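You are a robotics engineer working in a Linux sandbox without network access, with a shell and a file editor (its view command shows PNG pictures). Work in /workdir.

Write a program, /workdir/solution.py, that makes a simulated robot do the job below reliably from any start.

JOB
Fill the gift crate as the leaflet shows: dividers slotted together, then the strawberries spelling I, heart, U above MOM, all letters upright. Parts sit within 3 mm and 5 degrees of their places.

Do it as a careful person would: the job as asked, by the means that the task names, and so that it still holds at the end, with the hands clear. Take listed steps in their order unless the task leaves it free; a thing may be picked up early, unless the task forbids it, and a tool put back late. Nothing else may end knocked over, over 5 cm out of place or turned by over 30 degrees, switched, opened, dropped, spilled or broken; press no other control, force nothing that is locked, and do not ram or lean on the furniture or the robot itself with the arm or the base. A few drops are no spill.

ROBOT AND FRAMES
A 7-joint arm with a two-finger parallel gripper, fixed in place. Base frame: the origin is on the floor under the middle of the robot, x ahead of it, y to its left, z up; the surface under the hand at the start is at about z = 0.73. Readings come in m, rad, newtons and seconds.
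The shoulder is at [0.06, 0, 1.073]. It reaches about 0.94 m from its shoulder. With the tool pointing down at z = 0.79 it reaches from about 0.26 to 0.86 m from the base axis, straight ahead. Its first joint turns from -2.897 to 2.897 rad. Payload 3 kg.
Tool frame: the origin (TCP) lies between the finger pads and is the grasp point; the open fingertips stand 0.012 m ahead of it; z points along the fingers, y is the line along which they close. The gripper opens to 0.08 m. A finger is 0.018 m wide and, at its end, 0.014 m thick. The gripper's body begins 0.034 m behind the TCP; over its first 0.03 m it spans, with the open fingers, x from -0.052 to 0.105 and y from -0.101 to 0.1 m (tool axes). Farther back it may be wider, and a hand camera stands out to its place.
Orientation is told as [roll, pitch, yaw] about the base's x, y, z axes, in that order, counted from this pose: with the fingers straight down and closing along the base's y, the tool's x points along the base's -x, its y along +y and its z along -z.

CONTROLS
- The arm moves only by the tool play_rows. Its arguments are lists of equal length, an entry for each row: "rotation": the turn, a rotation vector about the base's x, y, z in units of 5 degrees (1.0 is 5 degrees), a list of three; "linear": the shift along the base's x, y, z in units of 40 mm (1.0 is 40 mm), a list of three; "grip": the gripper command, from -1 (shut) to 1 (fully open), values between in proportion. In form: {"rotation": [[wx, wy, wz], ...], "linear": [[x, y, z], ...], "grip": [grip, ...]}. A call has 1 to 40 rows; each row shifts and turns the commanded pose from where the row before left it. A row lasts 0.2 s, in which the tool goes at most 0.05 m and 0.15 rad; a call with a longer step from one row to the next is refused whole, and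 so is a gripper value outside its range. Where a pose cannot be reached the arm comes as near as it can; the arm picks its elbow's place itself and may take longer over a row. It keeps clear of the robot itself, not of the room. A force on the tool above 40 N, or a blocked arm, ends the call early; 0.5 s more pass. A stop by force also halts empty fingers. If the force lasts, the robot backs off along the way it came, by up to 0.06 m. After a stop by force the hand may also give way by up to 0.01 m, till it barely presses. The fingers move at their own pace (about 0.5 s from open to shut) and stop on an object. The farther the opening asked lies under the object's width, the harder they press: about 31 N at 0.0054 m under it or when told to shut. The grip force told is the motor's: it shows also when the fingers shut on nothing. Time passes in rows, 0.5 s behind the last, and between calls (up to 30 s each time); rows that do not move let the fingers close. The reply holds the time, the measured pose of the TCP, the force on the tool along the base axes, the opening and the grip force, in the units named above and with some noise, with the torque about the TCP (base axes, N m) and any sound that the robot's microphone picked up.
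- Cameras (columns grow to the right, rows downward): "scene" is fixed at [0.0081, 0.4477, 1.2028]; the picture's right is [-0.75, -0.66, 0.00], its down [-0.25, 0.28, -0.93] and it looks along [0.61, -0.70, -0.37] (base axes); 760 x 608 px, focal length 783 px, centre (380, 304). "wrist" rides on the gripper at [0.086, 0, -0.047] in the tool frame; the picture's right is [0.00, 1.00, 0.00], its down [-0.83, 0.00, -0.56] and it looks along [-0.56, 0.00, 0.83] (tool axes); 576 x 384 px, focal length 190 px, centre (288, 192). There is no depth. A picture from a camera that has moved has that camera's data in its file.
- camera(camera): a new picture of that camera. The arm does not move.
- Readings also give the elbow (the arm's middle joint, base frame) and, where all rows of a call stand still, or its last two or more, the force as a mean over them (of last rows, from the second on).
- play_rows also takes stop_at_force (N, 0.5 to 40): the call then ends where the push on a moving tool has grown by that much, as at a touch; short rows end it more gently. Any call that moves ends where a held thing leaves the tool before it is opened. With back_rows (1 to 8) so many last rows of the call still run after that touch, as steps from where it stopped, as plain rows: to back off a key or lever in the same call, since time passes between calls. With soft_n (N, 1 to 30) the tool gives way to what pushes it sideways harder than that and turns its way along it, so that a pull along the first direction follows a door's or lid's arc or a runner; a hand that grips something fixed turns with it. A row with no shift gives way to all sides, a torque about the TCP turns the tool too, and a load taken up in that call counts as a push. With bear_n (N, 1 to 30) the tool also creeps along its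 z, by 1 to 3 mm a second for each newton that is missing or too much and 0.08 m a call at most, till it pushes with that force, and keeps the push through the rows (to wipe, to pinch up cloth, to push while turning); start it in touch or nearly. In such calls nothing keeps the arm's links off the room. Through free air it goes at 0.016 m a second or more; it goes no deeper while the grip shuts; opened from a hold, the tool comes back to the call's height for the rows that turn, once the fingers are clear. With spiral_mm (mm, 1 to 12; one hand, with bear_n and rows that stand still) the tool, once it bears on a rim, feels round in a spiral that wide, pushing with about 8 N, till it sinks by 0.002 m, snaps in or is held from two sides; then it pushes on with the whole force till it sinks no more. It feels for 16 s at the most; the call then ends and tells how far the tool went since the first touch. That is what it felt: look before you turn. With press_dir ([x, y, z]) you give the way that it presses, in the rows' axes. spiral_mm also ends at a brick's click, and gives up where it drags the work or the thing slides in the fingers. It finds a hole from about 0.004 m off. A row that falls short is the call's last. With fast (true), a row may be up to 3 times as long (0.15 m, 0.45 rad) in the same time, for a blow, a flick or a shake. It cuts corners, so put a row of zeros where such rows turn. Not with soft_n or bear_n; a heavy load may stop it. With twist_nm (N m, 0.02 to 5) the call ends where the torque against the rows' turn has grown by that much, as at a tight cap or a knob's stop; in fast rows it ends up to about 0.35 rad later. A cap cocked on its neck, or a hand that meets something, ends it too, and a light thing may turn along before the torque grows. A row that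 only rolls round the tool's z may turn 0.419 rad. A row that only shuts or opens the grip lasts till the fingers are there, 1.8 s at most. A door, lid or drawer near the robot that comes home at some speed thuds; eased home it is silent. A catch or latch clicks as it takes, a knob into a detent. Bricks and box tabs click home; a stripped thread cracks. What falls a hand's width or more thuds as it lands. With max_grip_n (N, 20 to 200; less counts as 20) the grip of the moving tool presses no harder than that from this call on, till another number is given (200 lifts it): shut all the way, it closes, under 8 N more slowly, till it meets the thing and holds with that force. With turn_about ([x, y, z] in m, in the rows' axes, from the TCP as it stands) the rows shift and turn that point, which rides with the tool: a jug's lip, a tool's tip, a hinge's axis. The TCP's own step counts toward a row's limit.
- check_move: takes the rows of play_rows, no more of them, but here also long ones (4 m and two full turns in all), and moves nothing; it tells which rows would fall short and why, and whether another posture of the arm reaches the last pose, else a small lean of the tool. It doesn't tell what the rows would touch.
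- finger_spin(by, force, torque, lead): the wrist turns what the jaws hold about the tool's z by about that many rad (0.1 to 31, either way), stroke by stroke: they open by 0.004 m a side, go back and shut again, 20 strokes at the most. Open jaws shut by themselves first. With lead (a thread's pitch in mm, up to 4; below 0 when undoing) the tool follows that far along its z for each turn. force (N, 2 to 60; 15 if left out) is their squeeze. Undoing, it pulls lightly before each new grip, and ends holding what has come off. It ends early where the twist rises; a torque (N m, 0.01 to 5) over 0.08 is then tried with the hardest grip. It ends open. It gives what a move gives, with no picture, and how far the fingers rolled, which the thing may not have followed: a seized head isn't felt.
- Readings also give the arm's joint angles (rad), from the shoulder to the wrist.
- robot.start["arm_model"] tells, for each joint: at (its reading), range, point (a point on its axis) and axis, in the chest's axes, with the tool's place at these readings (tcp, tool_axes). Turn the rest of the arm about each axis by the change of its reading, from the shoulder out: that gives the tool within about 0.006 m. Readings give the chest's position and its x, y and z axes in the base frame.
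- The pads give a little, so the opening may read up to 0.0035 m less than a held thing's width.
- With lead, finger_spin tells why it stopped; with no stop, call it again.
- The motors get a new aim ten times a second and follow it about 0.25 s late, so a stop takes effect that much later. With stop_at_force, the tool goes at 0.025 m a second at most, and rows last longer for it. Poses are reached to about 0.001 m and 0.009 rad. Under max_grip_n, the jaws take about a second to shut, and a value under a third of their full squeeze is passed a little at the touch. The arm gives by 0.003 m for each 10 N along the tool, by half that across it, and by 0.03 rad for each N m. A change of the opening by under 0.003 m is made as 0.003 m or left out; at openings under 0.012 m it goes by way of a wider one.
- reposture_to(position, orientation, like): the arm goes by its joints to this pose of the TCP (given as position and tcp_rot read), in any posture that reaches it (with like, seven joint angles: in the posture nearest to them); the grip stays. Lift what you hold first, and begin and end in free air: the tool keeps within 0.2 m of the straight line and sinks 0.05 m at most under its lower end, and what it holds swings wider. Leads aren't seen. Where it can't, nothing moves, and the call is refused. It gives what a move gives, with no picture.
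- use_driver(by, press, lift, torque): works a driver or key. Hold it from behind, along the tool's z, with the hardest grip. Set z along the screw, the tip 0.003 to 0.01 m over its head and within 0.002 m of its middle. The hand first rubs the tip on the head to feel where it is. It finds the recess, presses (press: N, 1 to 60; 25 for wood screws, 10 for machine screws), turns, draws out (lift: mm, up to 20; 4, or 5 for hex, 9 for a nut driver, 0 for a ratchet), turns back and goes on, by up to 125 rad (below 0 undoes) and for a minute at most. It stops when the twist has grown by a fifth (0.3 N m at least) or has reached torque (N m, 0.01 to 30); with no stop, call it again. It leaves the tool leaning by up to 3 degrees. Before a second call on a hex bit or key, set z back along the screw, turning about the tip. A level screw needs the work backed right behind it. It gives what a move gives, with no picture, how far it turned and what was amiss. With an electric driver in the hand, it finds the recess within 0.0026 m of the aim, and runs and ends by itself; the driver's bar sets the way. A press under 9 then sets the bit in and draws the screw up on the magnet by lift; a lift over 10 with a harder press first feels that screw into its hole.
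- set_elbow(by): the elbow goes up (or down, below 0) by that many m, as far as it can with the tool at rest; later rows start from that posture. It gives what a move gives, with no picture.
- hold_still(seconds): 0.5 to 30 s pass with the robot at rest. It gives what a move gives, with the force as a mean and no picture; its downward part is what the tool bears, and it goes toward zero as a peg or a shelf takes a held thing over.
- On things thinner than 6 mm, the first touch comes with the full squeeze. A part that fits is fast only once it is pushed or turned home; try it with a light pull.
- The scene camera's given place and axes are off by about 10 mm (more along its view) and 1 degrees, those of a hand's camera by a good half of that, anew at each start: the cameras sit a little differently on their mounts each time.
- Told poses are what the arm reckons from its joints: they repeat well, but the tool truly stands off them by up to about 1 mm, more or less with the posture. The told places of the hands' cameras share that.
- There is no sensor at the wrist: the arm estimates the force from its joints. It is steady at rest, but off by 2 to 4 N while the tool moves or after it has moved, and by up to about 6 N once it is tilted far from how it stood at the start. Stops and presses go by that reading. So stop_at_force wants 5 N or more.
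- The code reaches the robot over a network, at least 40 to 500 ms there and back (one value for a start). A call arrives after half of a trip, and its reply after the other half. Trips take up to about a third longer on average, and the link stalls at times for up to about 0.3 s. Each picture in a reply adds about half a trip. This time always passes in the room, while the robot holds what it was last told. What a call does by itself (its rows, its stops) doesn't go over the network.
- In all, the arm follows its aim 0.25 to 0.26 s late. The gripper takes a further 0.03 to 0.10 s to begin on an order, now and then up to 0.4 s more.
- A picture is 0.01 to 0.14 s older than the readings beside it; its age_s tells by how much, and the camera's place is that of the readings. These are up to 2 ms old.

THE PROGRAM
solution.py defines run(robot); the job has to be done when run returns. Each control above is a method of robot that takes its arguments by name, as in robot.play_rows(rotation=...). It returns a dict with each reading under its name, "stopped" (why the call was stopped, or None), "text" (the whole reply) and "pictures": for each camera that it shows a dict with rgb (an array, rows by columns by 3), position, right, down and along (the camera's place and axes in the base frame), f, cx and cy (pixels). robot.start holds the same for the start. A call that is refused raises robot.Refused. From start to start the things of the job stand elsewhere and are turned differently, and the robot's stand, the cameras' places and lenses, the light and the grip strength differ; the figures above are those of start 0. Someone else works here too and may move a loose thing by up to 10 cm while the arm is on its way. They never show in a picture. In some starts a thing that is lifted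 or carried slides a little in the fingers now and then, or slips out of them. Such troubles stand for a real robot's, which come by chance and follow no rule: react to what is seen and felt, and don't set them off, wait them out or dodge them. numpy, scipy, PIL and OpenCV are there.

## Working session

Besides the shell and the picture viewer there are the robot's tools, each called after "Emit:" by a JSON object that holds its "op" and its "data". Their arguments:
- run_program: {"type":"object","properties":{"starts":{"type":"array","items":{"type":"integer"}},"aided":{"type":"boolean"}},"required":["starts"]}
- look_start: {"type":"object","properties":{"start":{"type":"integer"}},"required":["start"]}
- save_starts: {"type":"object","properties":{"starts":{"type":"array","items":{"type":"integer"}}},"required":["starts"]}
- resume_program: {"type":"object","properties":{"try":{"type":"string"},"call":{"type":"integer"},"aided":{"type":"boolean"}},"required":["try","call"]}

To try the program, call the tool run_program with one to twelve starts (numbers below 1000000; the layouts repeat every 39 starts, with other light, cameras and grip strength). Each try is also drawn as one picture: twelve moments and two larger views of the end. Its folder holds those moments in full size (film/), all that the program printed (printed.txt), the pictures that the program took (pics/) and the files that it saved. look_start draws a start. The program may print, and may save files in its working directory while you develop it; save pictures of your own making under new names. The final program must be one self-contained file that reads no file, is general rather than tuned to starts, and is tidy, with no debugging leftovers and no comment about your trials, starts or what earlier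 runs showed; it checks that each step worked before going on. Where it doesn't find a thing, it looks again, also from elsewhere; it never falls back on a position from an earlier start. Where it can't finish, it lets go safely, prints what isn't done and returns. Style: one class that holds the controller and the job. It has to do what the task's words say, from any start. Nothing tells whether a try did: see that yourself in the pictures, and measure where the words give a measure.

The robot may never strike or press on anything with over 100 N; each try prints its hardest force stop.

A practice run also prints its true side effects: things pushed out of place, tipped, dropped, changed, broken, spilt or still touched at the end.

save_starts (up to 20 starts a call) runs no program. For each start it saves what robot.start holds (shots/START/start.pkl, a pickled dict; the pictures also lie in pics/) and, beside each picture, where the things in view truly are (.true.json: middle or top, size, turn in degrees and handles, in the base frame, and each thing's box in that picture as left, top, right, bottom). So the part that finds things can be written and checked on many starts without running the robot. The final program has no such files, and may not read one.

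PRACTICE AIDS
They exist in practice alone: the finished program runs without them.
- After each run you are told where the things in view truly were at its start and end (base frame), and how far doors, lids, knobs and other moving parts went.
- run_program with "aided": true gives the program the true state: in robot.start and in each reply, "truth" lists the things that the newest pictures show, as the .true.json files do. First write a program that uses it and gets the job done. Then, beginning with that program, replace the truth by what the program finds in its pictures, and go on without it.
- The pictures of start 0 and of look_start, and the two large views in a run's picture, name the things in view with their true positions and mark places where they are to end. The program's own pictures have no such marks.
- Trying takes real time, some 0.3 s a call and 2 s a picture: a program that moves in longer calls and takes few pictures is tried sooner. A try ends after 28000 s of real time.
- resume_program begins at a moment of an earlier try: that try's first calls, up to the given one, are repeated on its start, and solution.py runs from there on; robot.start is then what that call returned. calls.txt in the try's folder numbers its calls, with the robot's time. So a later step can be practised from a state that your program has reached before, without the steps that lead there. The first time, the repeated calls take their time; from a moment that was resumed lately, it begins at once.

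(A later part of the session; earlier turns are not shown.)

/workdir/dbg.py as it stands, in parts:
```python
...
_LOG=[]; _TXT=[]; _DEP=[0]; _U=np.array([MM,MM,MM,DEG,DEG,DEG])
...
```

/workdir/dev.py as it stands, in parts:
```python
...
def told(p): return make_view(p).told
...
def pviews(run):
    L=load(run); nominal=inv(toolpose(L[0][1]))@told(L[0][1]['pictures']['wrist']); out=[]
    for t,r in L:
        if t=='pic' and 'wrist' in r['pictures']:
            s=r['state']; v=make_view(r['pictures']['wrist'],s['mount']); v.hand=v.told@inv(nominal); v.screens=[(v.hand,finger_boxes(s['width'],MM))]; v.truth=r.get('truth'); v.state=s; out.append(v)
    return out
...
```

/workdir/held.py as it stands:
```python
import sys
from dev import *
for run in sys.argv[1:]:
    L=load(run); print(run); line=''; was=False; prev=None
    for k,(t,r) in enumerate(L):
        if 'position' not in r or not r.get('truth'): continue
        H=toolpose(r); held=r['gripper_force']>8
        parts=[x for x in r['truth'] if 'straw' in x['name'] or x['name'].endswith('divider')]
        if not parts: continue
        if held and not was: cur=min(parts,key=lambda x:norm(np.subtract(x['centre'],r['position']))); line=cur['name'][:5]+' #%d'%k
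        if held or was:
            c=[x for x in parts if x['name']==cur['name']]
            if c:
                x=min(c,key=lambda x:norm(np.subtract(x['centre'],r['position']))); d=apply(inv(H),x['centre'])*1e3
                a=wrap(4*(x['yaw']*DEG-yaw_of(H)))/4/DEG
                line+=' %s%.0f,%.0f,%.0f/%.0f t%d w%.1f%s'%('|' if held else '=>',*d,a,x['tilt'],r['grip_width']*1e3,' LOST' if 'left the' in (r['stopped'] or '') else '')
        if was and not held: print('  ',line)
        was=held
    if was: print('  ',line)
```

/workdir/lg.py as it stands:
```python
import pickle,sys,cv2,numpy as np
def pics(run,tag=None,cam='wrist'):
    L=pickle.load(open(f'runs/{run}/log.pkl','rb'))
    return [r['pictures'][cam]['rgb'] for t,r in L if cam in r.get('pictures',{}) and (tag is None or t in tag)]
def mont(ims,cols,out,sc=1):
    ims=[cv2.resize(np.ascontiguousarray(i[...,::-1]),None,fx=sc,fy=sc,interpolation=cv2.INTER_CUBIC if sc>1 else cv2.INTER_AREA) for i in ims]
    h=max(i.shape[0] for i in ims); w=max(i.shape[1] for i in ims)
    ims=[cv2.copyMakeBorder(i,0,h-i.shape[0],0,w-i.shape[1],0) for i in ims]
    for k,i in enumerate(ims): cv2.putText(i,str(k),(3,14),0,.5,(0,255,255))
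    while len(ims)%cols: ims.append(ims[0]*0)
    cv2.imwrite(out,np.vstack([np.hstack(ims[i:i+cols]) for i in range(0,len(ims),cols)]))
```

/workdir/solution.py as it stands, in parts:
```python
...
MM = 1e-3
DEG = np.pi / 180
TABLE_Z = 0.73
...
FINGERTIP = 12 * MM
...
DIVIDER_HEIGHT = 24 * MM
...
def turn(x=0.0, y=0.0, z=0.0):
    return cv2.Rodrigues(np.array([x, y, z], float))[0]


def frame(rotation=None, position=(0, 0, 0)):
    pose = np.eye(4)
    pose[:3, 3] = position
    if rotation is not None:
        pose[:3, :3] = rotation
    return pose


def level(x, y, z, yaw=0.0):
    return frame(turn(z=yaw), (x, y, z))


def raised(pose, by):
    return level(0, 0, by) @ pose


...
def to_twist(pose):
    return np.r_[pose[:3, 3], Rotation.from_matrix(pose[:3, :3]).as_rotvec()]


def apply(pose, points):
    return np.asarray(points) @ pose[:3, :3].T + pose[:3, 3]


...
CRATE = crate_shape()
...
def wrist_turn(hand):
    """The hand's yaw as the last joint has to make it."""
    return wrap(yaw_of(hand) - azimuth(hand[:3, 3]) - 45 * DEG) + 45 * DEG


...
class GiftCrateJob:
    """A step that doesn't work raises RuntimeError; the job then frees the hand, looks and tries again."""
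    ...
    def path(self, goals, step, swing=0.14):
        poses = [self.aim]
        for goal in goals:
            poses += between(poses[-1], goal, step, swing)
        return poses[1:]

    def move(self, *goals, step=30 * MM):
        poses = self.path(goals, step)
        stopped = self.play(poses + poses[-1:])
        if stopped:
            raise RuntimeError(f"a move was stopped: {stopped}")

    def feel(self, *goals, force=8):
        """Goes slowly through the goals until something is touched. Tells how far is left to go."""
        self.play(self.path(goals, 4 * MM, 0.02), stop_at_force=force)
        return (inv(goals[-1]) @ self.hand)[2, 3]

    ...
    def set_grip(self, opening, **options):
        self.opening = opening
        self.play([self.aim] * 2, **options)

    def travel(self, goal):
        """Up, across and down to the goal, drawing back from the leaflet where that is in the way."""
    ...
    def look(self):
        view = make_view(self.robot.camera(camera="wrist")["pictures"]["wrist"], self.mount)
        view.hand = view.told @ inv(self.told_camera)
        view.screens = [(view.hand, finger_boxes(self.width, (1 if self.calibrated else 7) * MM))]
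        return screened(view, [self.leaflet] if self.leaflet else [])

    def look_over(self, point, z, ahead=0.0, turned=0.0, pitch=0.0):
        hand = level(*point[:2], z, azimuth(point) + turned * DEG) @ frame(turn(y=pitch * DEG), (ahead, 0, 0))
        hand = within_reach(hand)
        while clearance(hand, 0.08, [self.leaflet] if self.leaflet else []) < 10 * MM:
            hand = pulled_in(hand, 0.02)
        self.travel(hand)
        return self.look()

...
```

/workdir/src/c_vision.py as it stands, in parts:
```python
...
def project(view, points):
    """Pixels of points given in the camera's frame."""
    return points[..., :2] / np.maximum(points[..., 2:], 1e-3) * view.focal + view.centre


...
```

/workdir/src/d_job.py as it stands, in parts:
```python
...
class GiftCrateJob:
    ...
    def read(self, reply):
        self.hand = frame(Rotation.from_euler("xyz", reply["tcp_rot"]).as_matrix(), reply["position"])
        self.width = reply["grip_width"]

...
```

View /workdir/v/a.png

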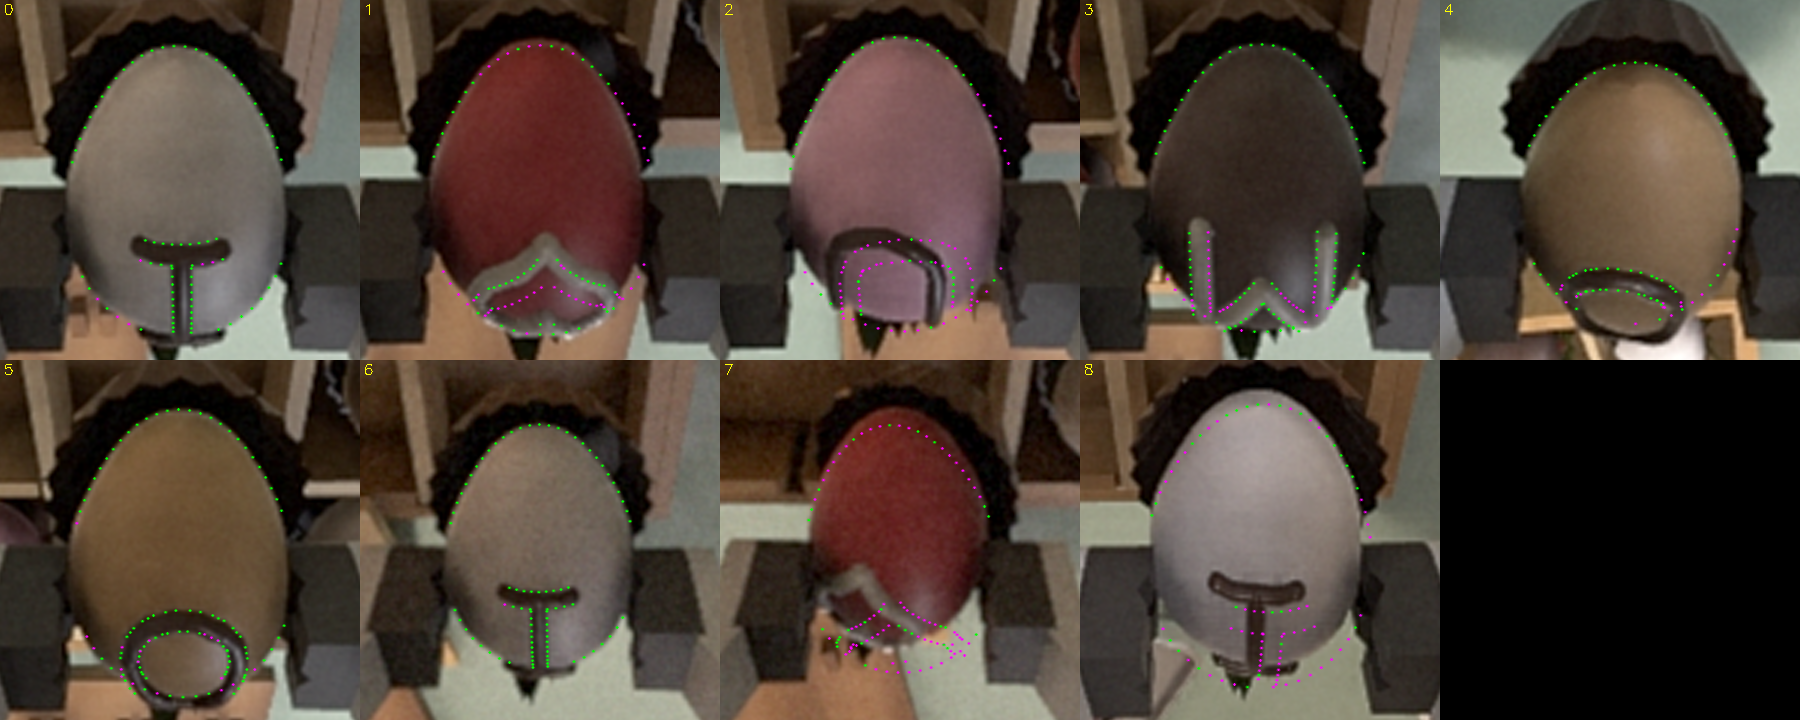

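View /workdir/start0/pics/000_scene.png

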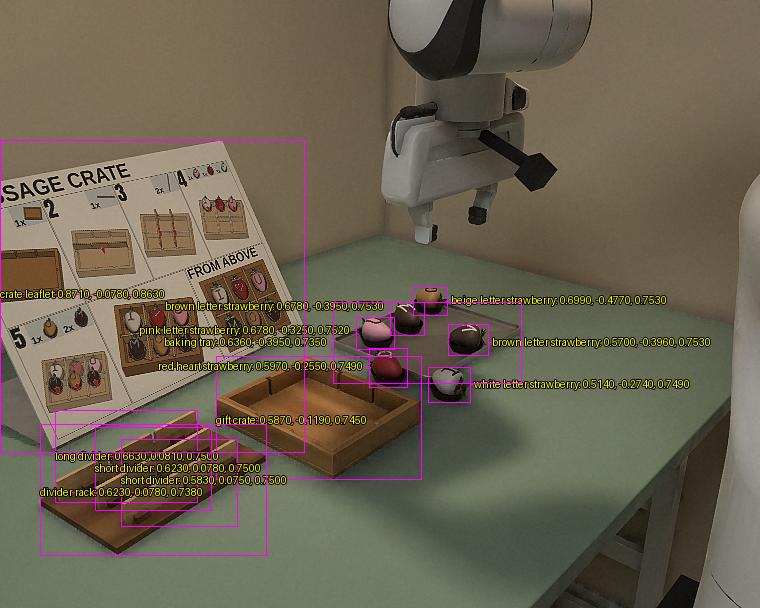

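```bash
cd /workdir; ls runs; python held.py 010_start0 010_start1 010_start2 010_start3 008_start0 007_start0
```

```text
003_start2
004_start0
005_start0
006_start1
006_start12
006_start14
006_start16
006_start2
006_start21
006_start29
006_start33
006_start7
006_start9
007_start0
008_start0
009_start0
010_start0
010_start1
010_start2
010_start3
010_start0
   long  #25 |3,0,-12/0 t1 w3.2 |3,0,-12/0 t1 w3.2 |3,-0,-12/-0 t1 w3.2 |3,-0,-12/-0 t3 w3.2 |2,-0,-13/0 t8 w3.3 |2,0,-13/0 t7 w3.2 |3,-0,-13/0 t7 w3.2 |3,0,-13/1 t4 w3.2 |2,-1,-13/1 t8 w3.2 |3,0,-13/1 t8 w3.2 |2,0,-12/1 t9 w3.2 |2,0,-13/-0 t3 w3.2 |4,-0,-13/-0 t0 w3.2 |4,0,-12/-0 t1 w3.2 |3,-1,-12/-0 t1 w3.2 |3,-1,-12/-0 t4 w3.2 |3,-1,-13/-0 t0 w3.2 |3,-0,-13/-0 t1 w3.2
010_start1
   long  #25 |3,1,-12/0 t0 w3.5 |4,1,-12/0 t0 w3.5 |3,0,-16/0 t1 w3.2 |3,0,-16/0 t5 w3.2 |3,0,-16/0 t0 w3.2 =>3,0,-16/0 t0 w15.2
   short #38 |-16,0,-13/-0 t1 w3.2 |-16,0,-13/-0 t0 w3.2 |-16,-0,-13/0 t1 w3.2 |-17,1,-13/-1 t7 w3.2 |-17,0,-12/1 t0 w3.2 =>-17,0,-12/-0 t0 w15.2
   short #51 |-17,1,-13/0 t0 w3.2 |-17,1,-12/0 t0 w3.2 |-16,1,-12/0 t0 w3.2 |-16,1,-12/0 t7 w3.2 |-16,0,-13/0 t0 w3.2 =>-16,0,-13/0 t0 w15.2
   white #68 |-7,1,-13/1 t0 w32.3 |-6,0,-13/1 t0 w32.3 |-6,-0,-17/0 t5 w30.9 |-6,0,-17/1 t5 w30.9 |-6,-0,-17/1 t5 w30.9 =>-6,2,-18/1 t0 w42.9
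   red h #81 |-7,-0,-13/1 t0 w32.3 |-6,0,-12/1 t0 w32.3 =>-4,-6,-57/-7 t0 w5.6 LOST
010_start2
   long  #25 |3,-0,-14/0 t0 w3.2 |3,0,-13/1 t0 w3.2 |3,-1,-13/-0 t0 w3.2 |3,-1,-13/0 t6 w3.2 |3,-1,-13/0 t0 w3.2 =>3,-1,-13/0 t0 w15.2
   short #38 |-18,-0,-13/0 t1 w3.6 |-17,0,-13/1 t1 w3.6 |-17,0,-13/-0 t1 w3.6 |-17,0,-13/-0 t7 w3.6 |-17,1,-13/-0 t0 w3.6 =>-17,0,-13/-1 t0 w15.6
   short #51 |-18,0,-13/0 t1 w3.6 |-17,0,-13/0 t1 w3.6 |-17,0,-13/0 t1 w3.6 |-17,0,-13/-0 t7 w3.6 |-17,1,-13/1 t0 w3.6 =>-17,1,-11/1 t0 w15.6
   white #68 |-7,0,-13/1 t0 w32.4 |-7,0,-12/1 t0 w32.4 |-7,1,-13/2 t1 w32.4 |-8,1,-12/2 t1 w32.4 |-7,1,-13/2 t1 w32.4 =>-8,2,-19/2 t0 w44.4
   red h #81 |-6,1,-13/1 t0 w32.4 |-6,1,-12/1 t0 w32.2 |-6,0,-14/0 t5 w32.2 |-6,1,-14/0 t5 w32.2 |-5,1,-15/0 t18 w32.4 =>-5,0,-15/0 t18 w44.4
   pink  #94 |-7,0,-13/1 t0 w32.2 |-7,-0,-13/1 t0 w32.2 |-8,1,-15/0 t8 w31.8 |-7,1,-16/0 t9 w31.8 |-7,1,-15/0 t9 w31.8 =>-7,4,-21/1 t0 w43.8
   brown #107 |-6,1,-14/1 t0 w32.4 |-6,1,-13/1 t0 w32.4 |-7,0,-14/1 t0 w32.4 |-7,1,-14/1 t1 w32.4 |-7,1,-13/1 t1 w32.4 =>-8,1,-18/1 t0 w44.4
   beige #120 |-8,0,-11/0 t0 w32.2 |-7,0,-11/0 t0 w32.2 |-7,-0,-11/0 t11 w32.2 |-7,1,-11/1 t1 w32.2 |-7,1,-11/1 t0 w32.2 =>-7,1,-12/1 t0 w44.2
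   beige #132 |-7,1,-12/1 t0 w32.2 |-7,1,-12/1 t0 w32.2 |-8,1,-12/1 t1 w32.2 |-8,1,-12/1 t1 w32.2 |-8,1,-12/0 t2 w32.2 =>-8,0,-19/0 t0 w44.2
   brown #145 |-6,-1,-15/0 t4 w31.0 |-6,-2,-17/0 t10 w29.6 =>-35,-1,-60/-25 t36 w0.0 LOST
010_start3
   long  #25 |4,0,-12/-0 t1 w3.2 |4,0,-12/-0 t1 w3.2 |4,1,-13/1 t1 w3.2 |4,-1,-13/1 t6 w3.2 |4,0,-12/0 t1 w3.2 =>3,-0,-11/0 t0 w15.2
   short #38 |-17,0,-13/0 t0 w3.1 |-17,-0,-12/0 t0 w3.1 |31,-11,-69/1 t89 w0.0 LOST =>31,-11,-69/1 t89 w12.0
   short #47 |-16,-0,-13/-0 t1 w3.1 |-17,-0,-13/1 t0 w3.1 |-17,0,-13/0 t1 w3.1 |-16,0,-13/0 t7 w3.1 |-17,0,-13/0 t1 w3.1 =>-17,-0,-11/0 t0 w15.1
   white #117 |-6,1,-14/1 t0 w32.2 |-6,0,-13/1 t0 w32.2 |-5,0,-13/0 t1 w32.2 |-6,1,-14/0 t1 w32.2 |-6,1,-14/0 t0 w32.2 =>-6,1,-19/0 t0 w44.2
   red h #130 |-6,0,-13/0 t0 w32.3 |-6,0,-12/0 t0 w32.3 |-5,-0,-18/0 t20 w29.6 |-5,0,-18/-1 t20 w29.6 |-6,0,-18/-1 t20 w29.6
008_start0
   long  #0 |8,-1,-13/-0 t1 w3.2 |8,-1,-13/0 t0 w3.2 |8,-0,-12/0 t0 w3.2 |8,-1,-12/0 t1 w3.2 |8,-1,-12/0 t2 w3.2 |8,-1,-12/0 t3 w3.2 |8,-1,-12/0 t4 w3.2 |9,-1,-13/0 t5 w3.2 |8,-0,-12/0 t6 w3.2 |9,-0,-12/0 t7 w3.2 |8,0,-12/0 t8 w3.2 |8,0,-12/0 t8 w3.2 |8,0,-12/0 t8 w3.2 |9,-1,-12/0 t8 w3.2 |9,-1,-12/0 t8 w3.2 |9,-1,-12/0 t8 w3.2
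007_start0
   long  #25 |7,-0,-13/0 t1 w3.2 |8,0,-13/0 t0 w3.2 |8,-1,-12/0 t0 w3.2 |7,-1,-13/0 t0 w3.2 |8,-1,-13/0 t0 w3.2 |8,-1,-13/-0 t1 w3.2 |9,-1,-12/-0 t8 w3.2 |9,-0,-12/0 t7 w3.2 |9,-0,-12/0 t8 w3.2 |9,-0,-12/0 t8 w3.2 |8,-0,-12/0 t7 w3.2 |9,-0,-12/0 t8 w3.2 |9,-1,-12/0 t8 w3.2 |9,-1,-12/0 t8 w3.2 |9,-1,-12/0 t8 w3.2 |9,-0,-12/0 t8 w3.2 |9,-0,-12/1 t8 w3.2 |9,0,-12/1 t7 w3.2 |8,-0,-12/1 t8 w3.2 |9,-0,-12/0 t8 w3.2 |9,-0,-12/0 t8 w3.2 |8,-0,-12/1 t7 w3.2 |9,-1,-12/1 t7 w3.2 |8,0,-12/1 t8 w3.2
```

```bash
cd /workdir; mkdir -p exp; cat > exp.sh <<'E'
#!/bin/bash
cd /workdir; cat src/[a-z]_*.py dbg.py exp/common.py exp/$1.py > solution.py; python -m py_compile solution.py && echo built
E
chmod +x exp.sh
cat > exp/common.py <<'E'

def T(j,name,near=None):
    tr=[r for t,r in _LOG if r.get('truth')][-1]['truth']; c=[t for t in tr if t['name'].startswith(name)]
    if not c: return None
    p=j.hand[:3,3] if near is None else near
    return min(c,key=lambda t:norm(np.subtract(t['centre'],p)))
def TP(t):
    P=level(*t['centre'][:2],t['foot_top_z'][0],t['yaw']*DEG)
    return P@level(0,-MM,0) if 'straw' in t['name'] else P
def tell(j,name,tag='',near=None):
    t=T(j,name,near)
    print(tag,'w%.1f'%(j.width*1e3),t and ('c%s yaw%s tilt%s z%s inhand%s'%(t['centre'],t['yaw'],t['tilt'],t['foot_top_z'],(apply(inv(j.hand),t['centre'])*1e3).round(1).tolist())))
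    return t
E
cat > exp/a1.py <<'E'
def _run(j):
    j.locate_crate_=None
    c=TP(T(j,'gift crate')); j.crate=SimpleNamespace(shape=CRATE,pose=c)
    j.look_over(c[:3,3],TABLE_Z+.22,-.04)
    d=TP(T(j,'short',np.zeros(3)))
    hand=min((d@level(0,0,DIVIDER_HEIGHT,y) for y in (0,np.pi)),key=lambda h:abs(wrist_turn(h)-45*DEG))
    j.opening=.022; j.travel(raised(hand,.04)); j.look(); j.move(hand); j.set_grip(0,max_grip_n=200)
    spot=np.array([.46,.03,TABLE_Z]); h=level(*spot,np.pi/2)
    j.travel(raised(h,.05)@frame(turn(x=22*DEG))); j.move(raised(h,.03)@frame(turn(x=22*DEG))); j.set_grip(.06); j.move(raised(h,.1)); j.look()
    t=tell(j,'short','flat')
    for sign in (1,):
        h=min((level(*t['centre'][:2],TABLE_Z+FINGERTIP,t['yaw']*DEG+y) for y in (0,np.pi)),key=lambda h:abs(wrist_turn(h)-45*DEG))
        j.opening=.04; j.move(raised(h,.012)); print('left',j.feel(raised(h,-.003),force=6),j.hand[2,3])
        j.move(raised(j.hand,.0005)); print(j.hand[2,3]); j.set_grip(0,max_grip_n=20); tell(j,'short','gripped'); j.move(raised(j.aim,.03),step=.006); j.look(); tell(j,'short','lifted')
        top=level(.5,0,TABLE_Z+.2,0); j.travel(top); j.look(); tell(j,'short','top')
        for s in (1,-1):
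            poses=[j.aim]+j.path([top@frame(turn(x=s*108*DEG))],.03); st=list(zip(poses,poses[1:]))
            print(j.robot.r.check_move(rotation=[(to_twist(b @ inv(a))[3:] / (5 * DEG)).tolist() for a, b in st],linear=[((b - a)[:3, 3] / 0.04).tolist() for a, b in st],grip=[-1]*len(st))['text'][:300])
        j.move(top@frame(turn(x=sign*108*DEG))); j.look(); j.robot.camera(camera='scene'); tell(j,'short','rolled')
        print([ (k,v) for k,v in _LOG[-3][1].items() if k in('joint angles','joint_angles','elbow')])
        j.set_grip(.03); j.look(); tell(j,'short','opened'); j.set_grip(0,max_grip_n=200); j.look(); tell(j,'short','shut')
        j.move(top); j.look(); j.robot.camera(camera='scene'); tell(j,'short','back')
GiftCrateJob.run=_run
E
./exp.sh a1
```

```text
built
```

Emit:
{"op": "run_program", "data": {"starts": [0], "aided": true}}

```text
start 0: the program ran to its end; ended at 46 s after 31 calls; force stops 0; side effects: divider short0 is still touched; picture: runs/011_start0/film.png
truly, at the start (base frame, m): gift crate middle [0.587, -0.119, 0.745], turned 2.0 degrees; long divider middle [0.663, 0.081, 0.75], turned -85.0 degrees; short divider middle [0.583, 0.075, 0.75], turned -85.0 degrees; short divider middle [0.623, 0.078, 0.75], turned -85.0 degrees; white letter strawberry middle [0.514, -0.274, 0.749], turned 83.0 degrees; red heart strawberry middle [0.597, -0.255, 0.749], turned -101.0 degrees; pink letter strawberry middle [0.678, -0.325, 0.752], turned -82.0 degrees; brown letter strawberry middle [0.678, -0.395, 0.753], turned -102.0 degrees; beige letter strawberry middle [0.699, -0.477, 0.753], turned 94.0 degrees; brown letter strawberry middle [0.57, -0.396, 0.753], turned 121.0 degrees; baking tray middle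 [0.636, -0.395, 0.735], turned -90.0 degrees; divider rack middle [0.623, 0.078, 0.738], turned -85.0 degrees; crate leaflet middle [0.871, -0.078, 0.863], turned -84.0 degrees
truly, at the end (base frame, m): gift crate middle [0.587, -0.119, 0.745], turned 2.0 degrees; long divider middle [0.662, 0.081, 0.75], turned -85.0 degrees; short divider middle [0.499, -0.002, 0.946], turned 180.0 degrees; short divider middle [0.622, 0.078, 0.75], turned -85.0 degrees; white letter strawberry middle [0.514, -0.274, 0.749], turned 83.0 degrees; red heart strawberry middle [0.597, -0.255, 0.749], turned -101.0 degrees; pink letter strawberry middle [0.678, -0.325, 0.752], turned -82.0 degrees; brown letter strawberry middle [0.678, -0.395, 0.753], turned -102.0 degrees; beige letter strawberry middle [0.699, -0.477, 0.753], turned 94.0 degrees; brown letter strawberry middle [0.57, -0.396, 0.753], turned 121.0 degrees; divider rack middle [0.622, 0.078, 0.738], turned -85.0 degrees; crate leaflet middle [0.871, -0.078, 0.863], turned -84.0 degrees
flat w59.5 c[0.464, 0.03, 0.732] yaw-90.0 tilt90 z[0.73, 0.734] inhand[0.3, -4.3, -97.9]
left 0.0035000000000000586 0.7425
0.7425
gripped w23.3 c[0.464, 0.03, 0.732] yaw-90.0 tilt90 z[0.73, 0.734] inhand[-0.3, 0.2, -10.5]
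lifted w23.3 c[0.464, 0.03, 0.763] yaw-90.0 tilt90 z[0.761, 0.765] inhand[-0.4, -0.1, -10.2]
top w23.2 c[0.5, 0.0, 0.919] yaw180.0 tilt90 z[0.917, 0.922] inhand[-0.0, -0.1, -10.7]
every row is in reach
every row is in reach
rolled w23.3 c[0.5, 0.009, 0.933] yaw180.0 tilt162 z[0.921, 0.945] inhand[-0.5, -0.4, -10.0]
[('joint angles', [0.03, 0.747, -0.548, 2.119, 1.388, 2.332, -1.306]), ('elbow', [0.3279, -0.035, 1.2569])]
opened w30.2 c[0.5, -0.019, 0.903] yaw-180.0 tilt54 z[0.894, 0.912] inhand[-0.5, -20.0, 26.2]
shut w0.0 c[0.5, -0.024, 0.918] yaw-180.0 tilt54 z[0.909, 0.927] inhand[-0.4, -4.3, 26.2]
back w0.0 c[0.499, -0.002, 0.946] yaw180.0 tilt109 z[0.939, 0.952] inhand[-1.1, -2.1, 16.1]
ERR 82,197,2/-87 120,56,203/88t109 120,112,203/88t109 -22,-187,-6/81 5,-171,-6/-103 28,-244,-2/-84 29,-243,-2/119 99,-329,-2/92 25,-246,-2/-104
calls 29 pics 11 cpu 1
```

```bash
cd /workdir; python -c "
from lg import *
P=pics('011_start0'); S=pics('011_start0',cam='scene')
mont([P[3],P[4],P[7],P[8],cv2.resize(S[1],None,fx=.63,fy=.63),P[9]],3,'v/a.png')"
```

```text
(no output)
```

View /workdir/v/a.png

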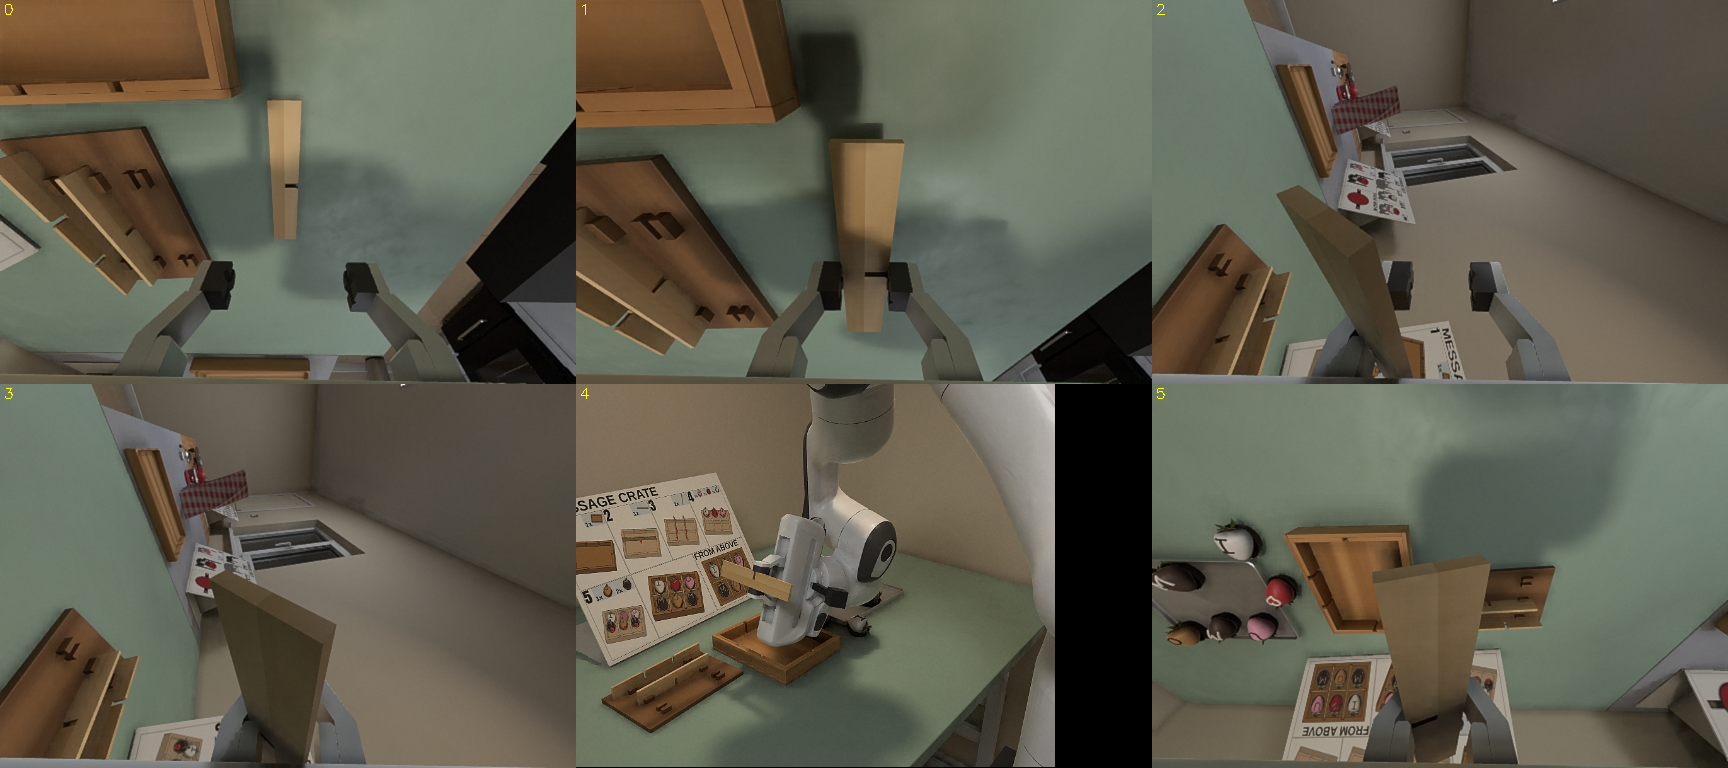

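```bash
cd /workdir; cat > exp/a2.py <<'E'
def _run(j):
    c=TP(T(j,'gift crate')); j.crate=SimpleNamespace(shape=CRATE,pose=c)
    j.look_over(c[:3,3],TABLE_Z+.22,-.04)
    d=TP(T(j,'short',np.zeros(3)))
    hand=min((d@level(0,0,DIVIDER_HEIGHT,y) for y in (0,np.pi)),key=lambda h:abs(wrist_turn(h)-45*DEG))
    j.opening=.022; j.travel(raised(hand,.04)); j.look(); j.move(hand); j.set_grip(0,max_grip_n=200)
    spot=np.array([.43,.03,TABLE_Z]); h0=level(*spot,np.pi/2)
    for up,roll in ((2,104),(2,-104),(2.5,104),(1.5,104),(2,110),(2,100),(1,102)):
        j.travel(raised(h0,.05)@frame(turn(x=22*DEG))); j.move(raised(h0,.03)@frame(turn(x=22*DEG))); j.set_grip(.08); j.move(raised(h0,.1)); j.look()
        t=T(j,'short')
        if t['tilt']!=90 or t['centre'][2]>.74: tell(j,'short','odd'); break
        h=min((level(*t['centre'][:2],TABLE_Z+FINGERTIP,t['yaw']*DEG+y) for y in (0,np.pi)),key=lambda h:abs(wrist_turn(h)-45*DEG))
        j.opening=.04; j.move(raised(h,.012)); j.feel(raised(h,-.003),force=6); z0=j.hand[2,3]
        j.move(raised(h,.005)); j.move(raised(h,up*MM)); j.set_grip(0,max_grip_n=20); z1=j.hand[2,3]; j.move(raised(j.aim,.03),step=.006)
        top=level(.47,0.03,TABLE_Z+.2,0); j.travel(top)
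        j.move(top@frame(turn(x=roll*DEG))); j.look(); tell(j,'short','up%.1f roll%d z%.1f %.1f'%(up,roll,z0*1e3,z1*1e3))
        j.set_grip(.028); j.look(); j.set_grip(0,max_grip_n=200); tell(j,'short','  shut')
        j.move(top)
GiftCrateJob.run=_run
E
./exp.sh a2; python - <<'E'
from dev import *
V=pviews('011_start0'); v=V[3]; im=cv2.resize(v.image.astype(np.uint8),None,fx=5,fy=5,interpolation=cv2.INTER_CUBIC)
v.pose=v.told@pviews('010_start0')[-1].state['mount']
for s in (1,-1):
  for x in (-9,9):
    for z in (-12,-6,0,6,12):
        p=project(v,apply(inv(v.pose)@v.hand,np.array([x*MM,s*v.state['width']/2,z*MM]))); cv2.circle(im,tuple(((p+.5)*5).astype(int)),2,(255,0,0) if x<0 else (0,255,255),-1)
im=(255*(im/255)**.6).astype(np.uint8)
mont([im[1200:1750,800:2100]],1,'v/a.png')
E
```

```text
built
```

Emit:
{"op": "run_program", "data": {"starts": [0], "aided": true}}

```text
start 0: the program ran to its end; ended at 87 s after 47 calls; force stops 0; side effects: none; picture: runs/012_start0/film.png
truly, at the start (base frame, m): gift crate middle [0.587, -0.119, 0.745], turned 2.0 degrees; long divider middle [0.663, 0.081, 0.75], turned -85.0 degrees; short divider middle [0.583, 0.075, 0.75], turned -85.0 degrees; short divider middle [0.623, 0.078, 0.75], turned -85.0 degrees; white letter strawberry middle [0.514, -0.274, 0.749], turned 83.0 degrees; red heart strawberry middle [0.597, -0.255, 0.749], turned -101.0 degrees; pink letter strawberry middle [0.678, -0.325, 0.752], turned -82.0 degrees; brown letter strawberry middle [0.678, -0.395, 0.753], turned -102.0 degrees; beige letter strawberry middle [0.699, -0.477, 0.753], turned 94.0 degrees; brown letter strawberry middle [0.57, -0.396, 0.753], turned 121.0 degrees; baking tray middle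 [0.636, -0.395, 0.735], turned -90.0 degrees; divider rack middle [0.623, 0.078, 0.738], turned -85.0 degrees; crate leaflet middle [0.871, -0.078, 0.863], turned -84.0 degrees
truly, at the end (base frame, m): gift crate middle [0.587, -0.119, 0.745], turned 2.0 degrees; long divider middle [0.662, 0.081, 0.75], turned -85.0 degrees; short divider middle [0.442, 0.03, 0.742], turned -93.0 degrees; short divider middle [0.622, 0.078, 0.75], turned -85.0 degrees; white letter strawberry middle [0.514, -0.274, 0.749], turned 83.0 degrees; pink letter strawberry middle [0.678, -0.325, 0.752], turned -82.0 degrees; brown letter strawberry middle [0.678, -0.395, 0.753], turned -102.0 degrees; beige letter strawberry middle [0.699, -0.477, 0.753], turned 94.0 degrees; brown letter strawberry middle [0.57, -0.396, 0.753], turned 121.0 degrees; divider rack middle [0.622, 0.078, 0.738], turned -85.0 degrees; crate leaflet middle [0.871, -0.078, 0.863], turned -84.0 degrees
up2.0 roll104 z742.5 743.8 w23.3 c[0.471, 0.041, 0.932] yaw180.0 tilt166 z[0.92, 0.944] inhand[0.6, -0.2, -12.0]
  shut w0.0 c[0.47, 0.005, 0.919] yaw-180.0 tilt49 z[0.909, 0.929] inhand[-0.1, -4.2, 26.1]
up2.0 roll-104 z742.5 744.0 w23.3 c[0.47, 0.019, 0.933] yaw180.0 tilt14 z[0.92, 0.945] inhand[-0.8, -0.2, -12.4]
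  shut w0.0 c[0.471, 0.054, 0.92] yaw180.0 tilt131 z[0.91, 0.929] inhand[0.3, 3.9, 25.1]
odd w79.8 c[0.442, 0.03, 0.742] yaw-93.0 tilt180 z[0.73, 0.754] inhand[-0.9, -11.7, -87.3]
ERR 82,197,2/-87 154,112,-6/-5t180 196,-14,2/3 -22,-187,-6/81 5,-171,-6/-103 28,-244,-2/-84 29,-243,-2/119 99,-329,-2/92 25,-246,-2/-104
calls 47 pics 9 cpu 1
```

View /workdir/v/a.png

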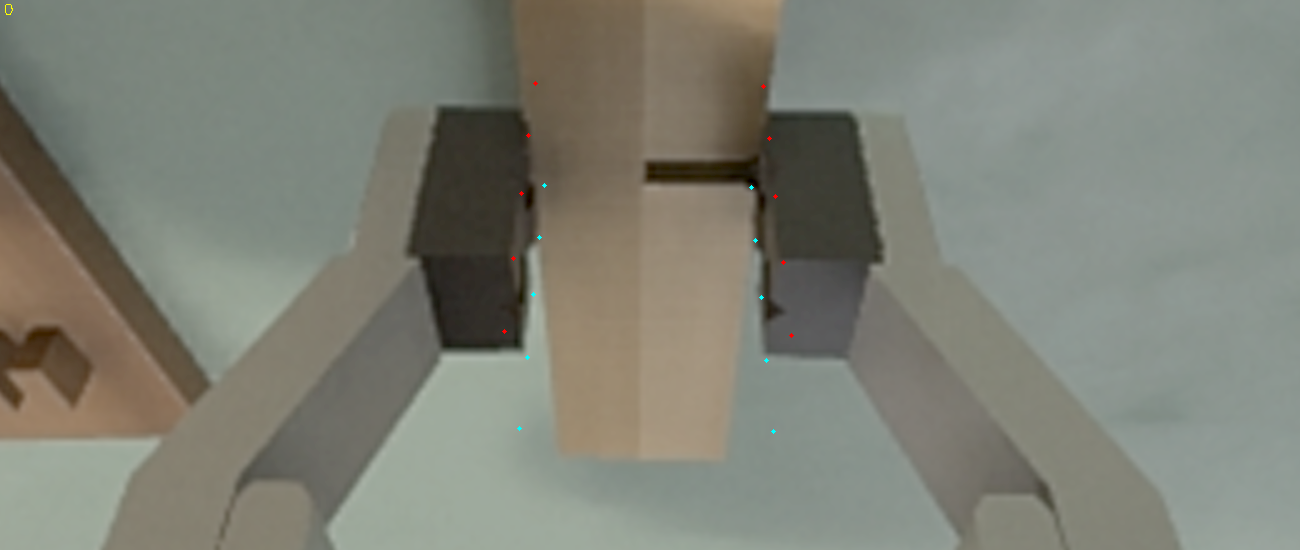

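```bash
cd /workdir; cat > exp/a3.py <<'E'
def scoop(j,mid,rho,zc):
    # mid: level frame at the flat slat's underside middle, x along it, +y towards the edge that is lifted
    def hand(th,w):
        return mid@frame(turn(x=-rho),(0,-.012+.024*np.cos(th),.024*np.sin(th)))@level(0,-w/2,-zc)
    j.opening=.036; h=hand(0,.036)@level(0,.003,0)
    j.travel(h@level(0,0,.03)); j.move(h,step=.01); tell(j,'long','  at')
    end=np.pi/2-rho; ths=np.linspace(0,end-10*DEG,9); ws=np.linspace(.036,.012,9)
    rot,lin,gr=[],[],[]; a=j.aim
    for th,w in zip(ths,ws):
        b=hand(th,w)
        for k in range(2): rot.append([0,0,0]); lin.append(((b-a)[:3,3]/.04*(k==0)).tolist()); gr.append(w/.04-1)
        a=b
    r=j.robot.play_rows(rotation=rot,linear=lin,grip=gr); j.read(r); j.aim=a; j.opening=.012; tell(j,'long','  scooped'); j.look()
    j.set_grip(0,max_grip_n=20); tell(j,'long','  shut'); j.move(raised(j.aim,.01)); j.look()
def _run(j):
    c=TP(T(j,'gift crate')); j.crate=SimpleNamespace(shape=CRATE,pose=c)
    j.look_over(c[:3,3],TABLE_Z+.22,-.04)
    d=TP(T(j,'long',np.zeros(3)))
    hand=min((d@level(0,0,DIVIDER_HEIGHT,y) for y in (0,np.pi)),key=lambda h:abs(wrist_turn(h)-45*DEG))
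    j.opening=.022; j.travel(raised(hand,.04)); j.look(); j.move(hand); j.set_grip(0,max_grip_n=200)
    h0=c@level(0,0,0,np.pi/2)
    for rho,zc in ((25,0),(15,0),(5,0),(20,2)):
        j.travel(raised(h0,.07)@frame(turn(x=22*DEG))); j.move(raised(h0,.055)@frame(turn(x=22*DEG))); j.set_grip(.08); j.move(raised(h0,.1)); j.look()
        t=tell(j,'long','rho%d zc%d'%(rho,zc))
        if t['tilt']!=90 or t['centre'][2]<.76: break
        mid=min((level(*t['centre'][:2],.76,t['yaw']*DEG+y) for y in (0,np.pi)),key=lambda h:abs(wrist_turn(h)-45*DEG))
        scoop(j,mid,rho*DEG,zc*MM)
        if not .002<j.width<.005: break
GiftCrateJob.run=_run
E
./exp.sh a3
```

```text
built
```

Emit:
{"op": "run_program", "data": {"starts": [0], "aided": true}}

```text
start 0: the program ran to its end; ended at 31 s after 18 calls; force stops 0; side effects: none; picture: runs/013_start0/film.png
truly, at the start (base frame, m): gift crate middle [0.587, -0.119, 0.745], turned 2.0 degrees; long divider middle [0.663, 0.081, 0.75], turned -85.0 degrees; short divider middle [0.583, 0.075, 0.75], turned -85.0 degrees; short divider middle [0.623, 0.078, 0.75], turned -85.0 degrees; white letter strawberry middle [0.514, -0.274, 0.749], turned 83.0 degrees; red heart strawberry middle [0.597, -0.255, 0.749], turned -101.0 degrees; pink letter strawberry middle [0.678, -0.325, 0.752], turned -82.0 degrees; brown letter strawberry middle [0.678, -0.395, 0.753], turned -102.0 degrees; beige letter strawberry middle [0.699, -0.477, 0.753], turned 94.0 degrees; brown letter strawberry middle [0.57, -0.396, 0.753], turned 121.0 degrees; baking tray middle [0.636, -0.395, 0.735], turned -90.0 degrees; divider rack middle [0.623, 0.078, 0.738], turned -85.0 degrees; crate leaflet middle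 [0.871, -0.078, 0.863], turned -84.0 degrees
truly, at the end (base frame, m): gift crate middle [0.589, -0.118, 0.745], turned 2.0 degrees; long divider middle [0.602, -0.118, 0.762], turned -88.0 degrees; short divider middle [0.583, 0.074, 0.75], turned -85.0 degrees; short divider middle [0.623, 0.078, 0.75], turned -85.0 degrees; white letter strawberry middle [0.514, -0.274, 0.749], turned 83.0 degrees; brown letter strawberry middle [0.678, -0.395, 0.753], turned -102.0 degrees; beige letter strawberry middle [0.699, -0.477, 0.753], turned 94.0 degrees; brown letter strawberry middle [0.57, -0.396, 0.753], turned 121.0 degrees; divider rack middle [0.623, 0.078, 0.738], turned -85.0 degrees; crate leaflet middle [0.871, -0.078, 0.863], turned -84.0 degrees; baking tray middle [0.636, -0.395, 0.735], turned -90.0 degrees
rho25 zc0 w79.6 c[0.591, -0.119, 0.762] yaw-88.0 tilt90 z[0.76, 0.764] inhand[-0.0, -4.0, -67.9]
  at w35.6 c[0.591, -0.119, 0.762] yaw-88.0 tilt90 z[0.76, 0.764] inhand[0.0, 2.6, -3.8]
  scooped w11.6 c[0.602, -0.118, 0.762] yaw-88.0 tilt90 z[0.76, 0.764] inhand[0.6, 2.0, -21.4]
  shut w0.0 c[0.602, -0.118, 0.762] yaw-88.0 tilt90 z[0.76, 0.764] inhand[0.2, 2.1, -20.8]
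ERR 13,-0,24/-90t90 192,-29,2/3 192,27,2/3 -24,-188,-6/81 3,-172,-6/-103 26,-245,-2/-84 27,-244,-2/119 97,-330,-2/92 23,-247,-2/-104
calls 18 pics 5 cpu 0
```

```bash
cd /workdir; python - <<'E'
s=open('exp/a3.py').read()
i=s.index('def _run')
new='''def scoop(j,mid,rho,zc):
    def hand(yA,w,h):   # pad A face at yA from the slat's foot, ledge h above the rim
        return mid@level(0,-.012+yA+w/2,h-.006)
    j.opening=.036; h=hand(-.006,.036,-.003)
    j.travel(h@level(0,0,.035)); j.move(h,step=.01); tell(j,'long','  at')
    for yA,w,hh in ((-2,20,-3),(-2,20,9),(-2,16,12),(-2,12,15),(-2,7,16),(-2,7,28)):
        j.opening=w*MM; j.move(hand(yA*MM,w*MM,hh*MM),step=.004); tell(j,'long','  %s'%((yA,w,hh),))
    j.look()
    j.set_grip(0,max_grip_n=200); tell(j,'long','  shut'); j.move(raised(j.aim,.01)); j.look()
'''
open('exp/a4.py','w').write(new+s[i:].replace('((25,0),(15,0),(5,0),(20,2))','((0,0),(0,0))'))
E
./exp.sh a4
```

```text
built
```

Emit:
{"op": "run_program", "data": {"starts": [0], "aided": true}}

```text
start 0: the program ran to its end; ended at 57 s after 40 calls; force stops 0; side effects: divider long is still touched; picture: runs/014_start0/film.png
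truly, at the start (base frame, m): gift crate middle [0.587, -0.119, 0.745], turned 2.0 degrees; long divider middle [0.663, 0.081, 0.75], turned -85.0 degrees; short divider middle [0.583, 0.075, 0.75], turned -85.0 degrees; short divider middle [0.623, 0.078, 0.75], turned -85.0 degrees; white letter strawberry middle [0.514, -0.274, 0.749], turned 83.0 degrees; red heart strawberry middle [0.597, -0.255, 0.749], turned -101.0 degrees; pink letter strawberry middle [0.678, -0.325, 0.752], turned -82.0 degrees; brown letter strawberry middle [0.678, -0.395, 0.753], turned -102.0 degrees; beige letter strawberry middle [0.699, -0.477, 0.753], turned 94.0 degrees; brown letter strawberry middle [0.57, -0.396, 0.753], turned 121.0 degrees; baking tray middle [0.636, -0.395, 0.735], turned -90.0 degrees; divider rack middle [0.623, 0.078, 0.738], turned -85.0 degrees; crate leaflet middle [0.871, -0.078, 0.863], turned -84.0 degrees
truly, at the end (base frame, m): gift crate middle [0.587, -0.119, 0.745], turned 2.0 degrees; long divider middle [0.603, -0.119, 0.782], turned -89.0 degrees; short divider middle [0.582, 0.074, 0.75], turned -85.0 degrees; short divider middle [0.622, 0.078, 0.75], turned -85.0 degrees; white letter strawberry middle [0.514, -0.274, 0.749], turned 83.0 degrees; red heart strawberry middle [0.597, -0.255, 0.749], turned -101.0 degrees; pink letter strawberry middle [0.678, -0.325, 0.752], turned -82.0 degrees; brown letter strawberry middle [0.678, -0.395, 0.753], turned -102.0 degrees; beige letter strawberry middle [0.699, -0.477, 0.753], turned 94.0 degrees; brown letter strawberry middle [0.57, -0.396, 0.753], turned 121.0 degrees; divider rack middle [0.622, 0.078, 0.738], turned -85.0 degrees; crate leaflet middle [0.871, -0.078, 0.863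], turned -84.0 degrees; baking tray middle [0.636, -0.395, 0.735], turned -90.0 degrees
rho0 zc0 w79.5 c[0.593, -0.119, 0.762] yaw-88.0 tilt90 z[0.76, 0.764] inhand[0.0, -6.0, -67.6]
  at w35.5 c[0.593, -0.119, 0.762] yaw-88.0 tilt90 z[0.76, 0.764] inhand[-0.4, -0.2, 10.9]
  (-2, 20, -3) w19.5 c[0.593, -0.119, 0.762] yaw-88.0 tilt90 z[0.76, 0.764] inhand[-0.1, 3.6, 10.8]
  (-2, 20, 9) w19.5 c[0.595, -0.118, 0.767] yaw-88.0 tilt117 z[0.76, 0.774] inhand[0.8, 2.6, 3.9]
  (-2, 16, 12) w15.6 c[0.596, -0.118, 0.77] yaw-88.0 tilt135 z[0.76, 0.78] inhand[0.6, 3.1, 3.9]
  (-2, 12, 15) w11.6 c[0.599, -0.118, 0.772] yaw-88.0 tilt161 z[0.76, 0.784] inhand[1.0, 2.8, 2.6]
  (-2, 7, 16) w7.2 c[0.603, -0.118, 0.772] yaw-88.0 tilt180 z[0.76, 0.784] inhand[0.7, 0.2, 1.7]
  (-2, 7, 28) w7.2 c[0.603, -0.118, 0.772] yaw-88.0 tilt180 z[0.76, 0.784] inhand[-0.0, 0.5, -10.2]
  shut w3.5 c[0.603, -0.118, 0.772] yaw-88.0 tilt180 z[0.76, 0.784] inhand[-0.0, 0.5, -10.1]
rho0 zc0 w79.8 c[0.593, -0.119, 0.762] yaw-89.0 tilt90 z[0.76, 0.764] inhand[0.4, -5.6, -68.2]
  at w35.9 c[0.593, -0.119, 0.762] yaw-89.0 tilt90 z[0.76, 0.764] inhand[0.6, -0.2, 11.2]
  (-2, 20, -3) w19.9 c[0.593, -0.119, 0.762] yaw-89.0 tilt90 z[0.76, 0.764] inhand[0.0, 3.6, 11.0]
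  (-2, 20, 9) w19.9 c[0.595, -0.119, 0.767] yaw-89.0 tilt64 z[0.76, 0.774] inhand[0.7, 1.5, 3.8]
  (-2, 16, 12) w15.9 c[0.595, -0.119, 0.77] yaw-89.0 tilt47 z[0.76, 0.779] inhand[-0.0, 4.0, 4.4]
  (-2, 12, 15) w11.9 c[0.598, -0.119, 0.772] yaw-89.0 tilt23 z[0.76, 0.784] inhand[-0.4, 3.0, 2.7]
  (-2, 7, 16) w7.9 c[0.603, -0.119, 0.772] yaw-89.0 tilt0 z[0.76, 0.784] inhand[-0.4, 1.0, 1.9]
  (-2, 7, 28) w7.9 c[0.603, -0.119, 0.772] yaw-89.0 tilt0 z[0.76, 0.784] inhand[0.2, 0.1, -9.9]
  shut w3.5 c[0.603, -0.119, 0.772] yaw-89.0 tilt0 z[0.76, 0.784] inhand[0.2, 0.2, -10.0]
ERR 16,-1,34/89 193,-30,2/3 193,26,2/3 -22,-187,-6/81 5,-171,-6/-103 28,-244,-2/-84 29,-243,-2/119 99,-329,-2/92 25,-246,-2/-104
calls 40 pics 8 cpu 1
```

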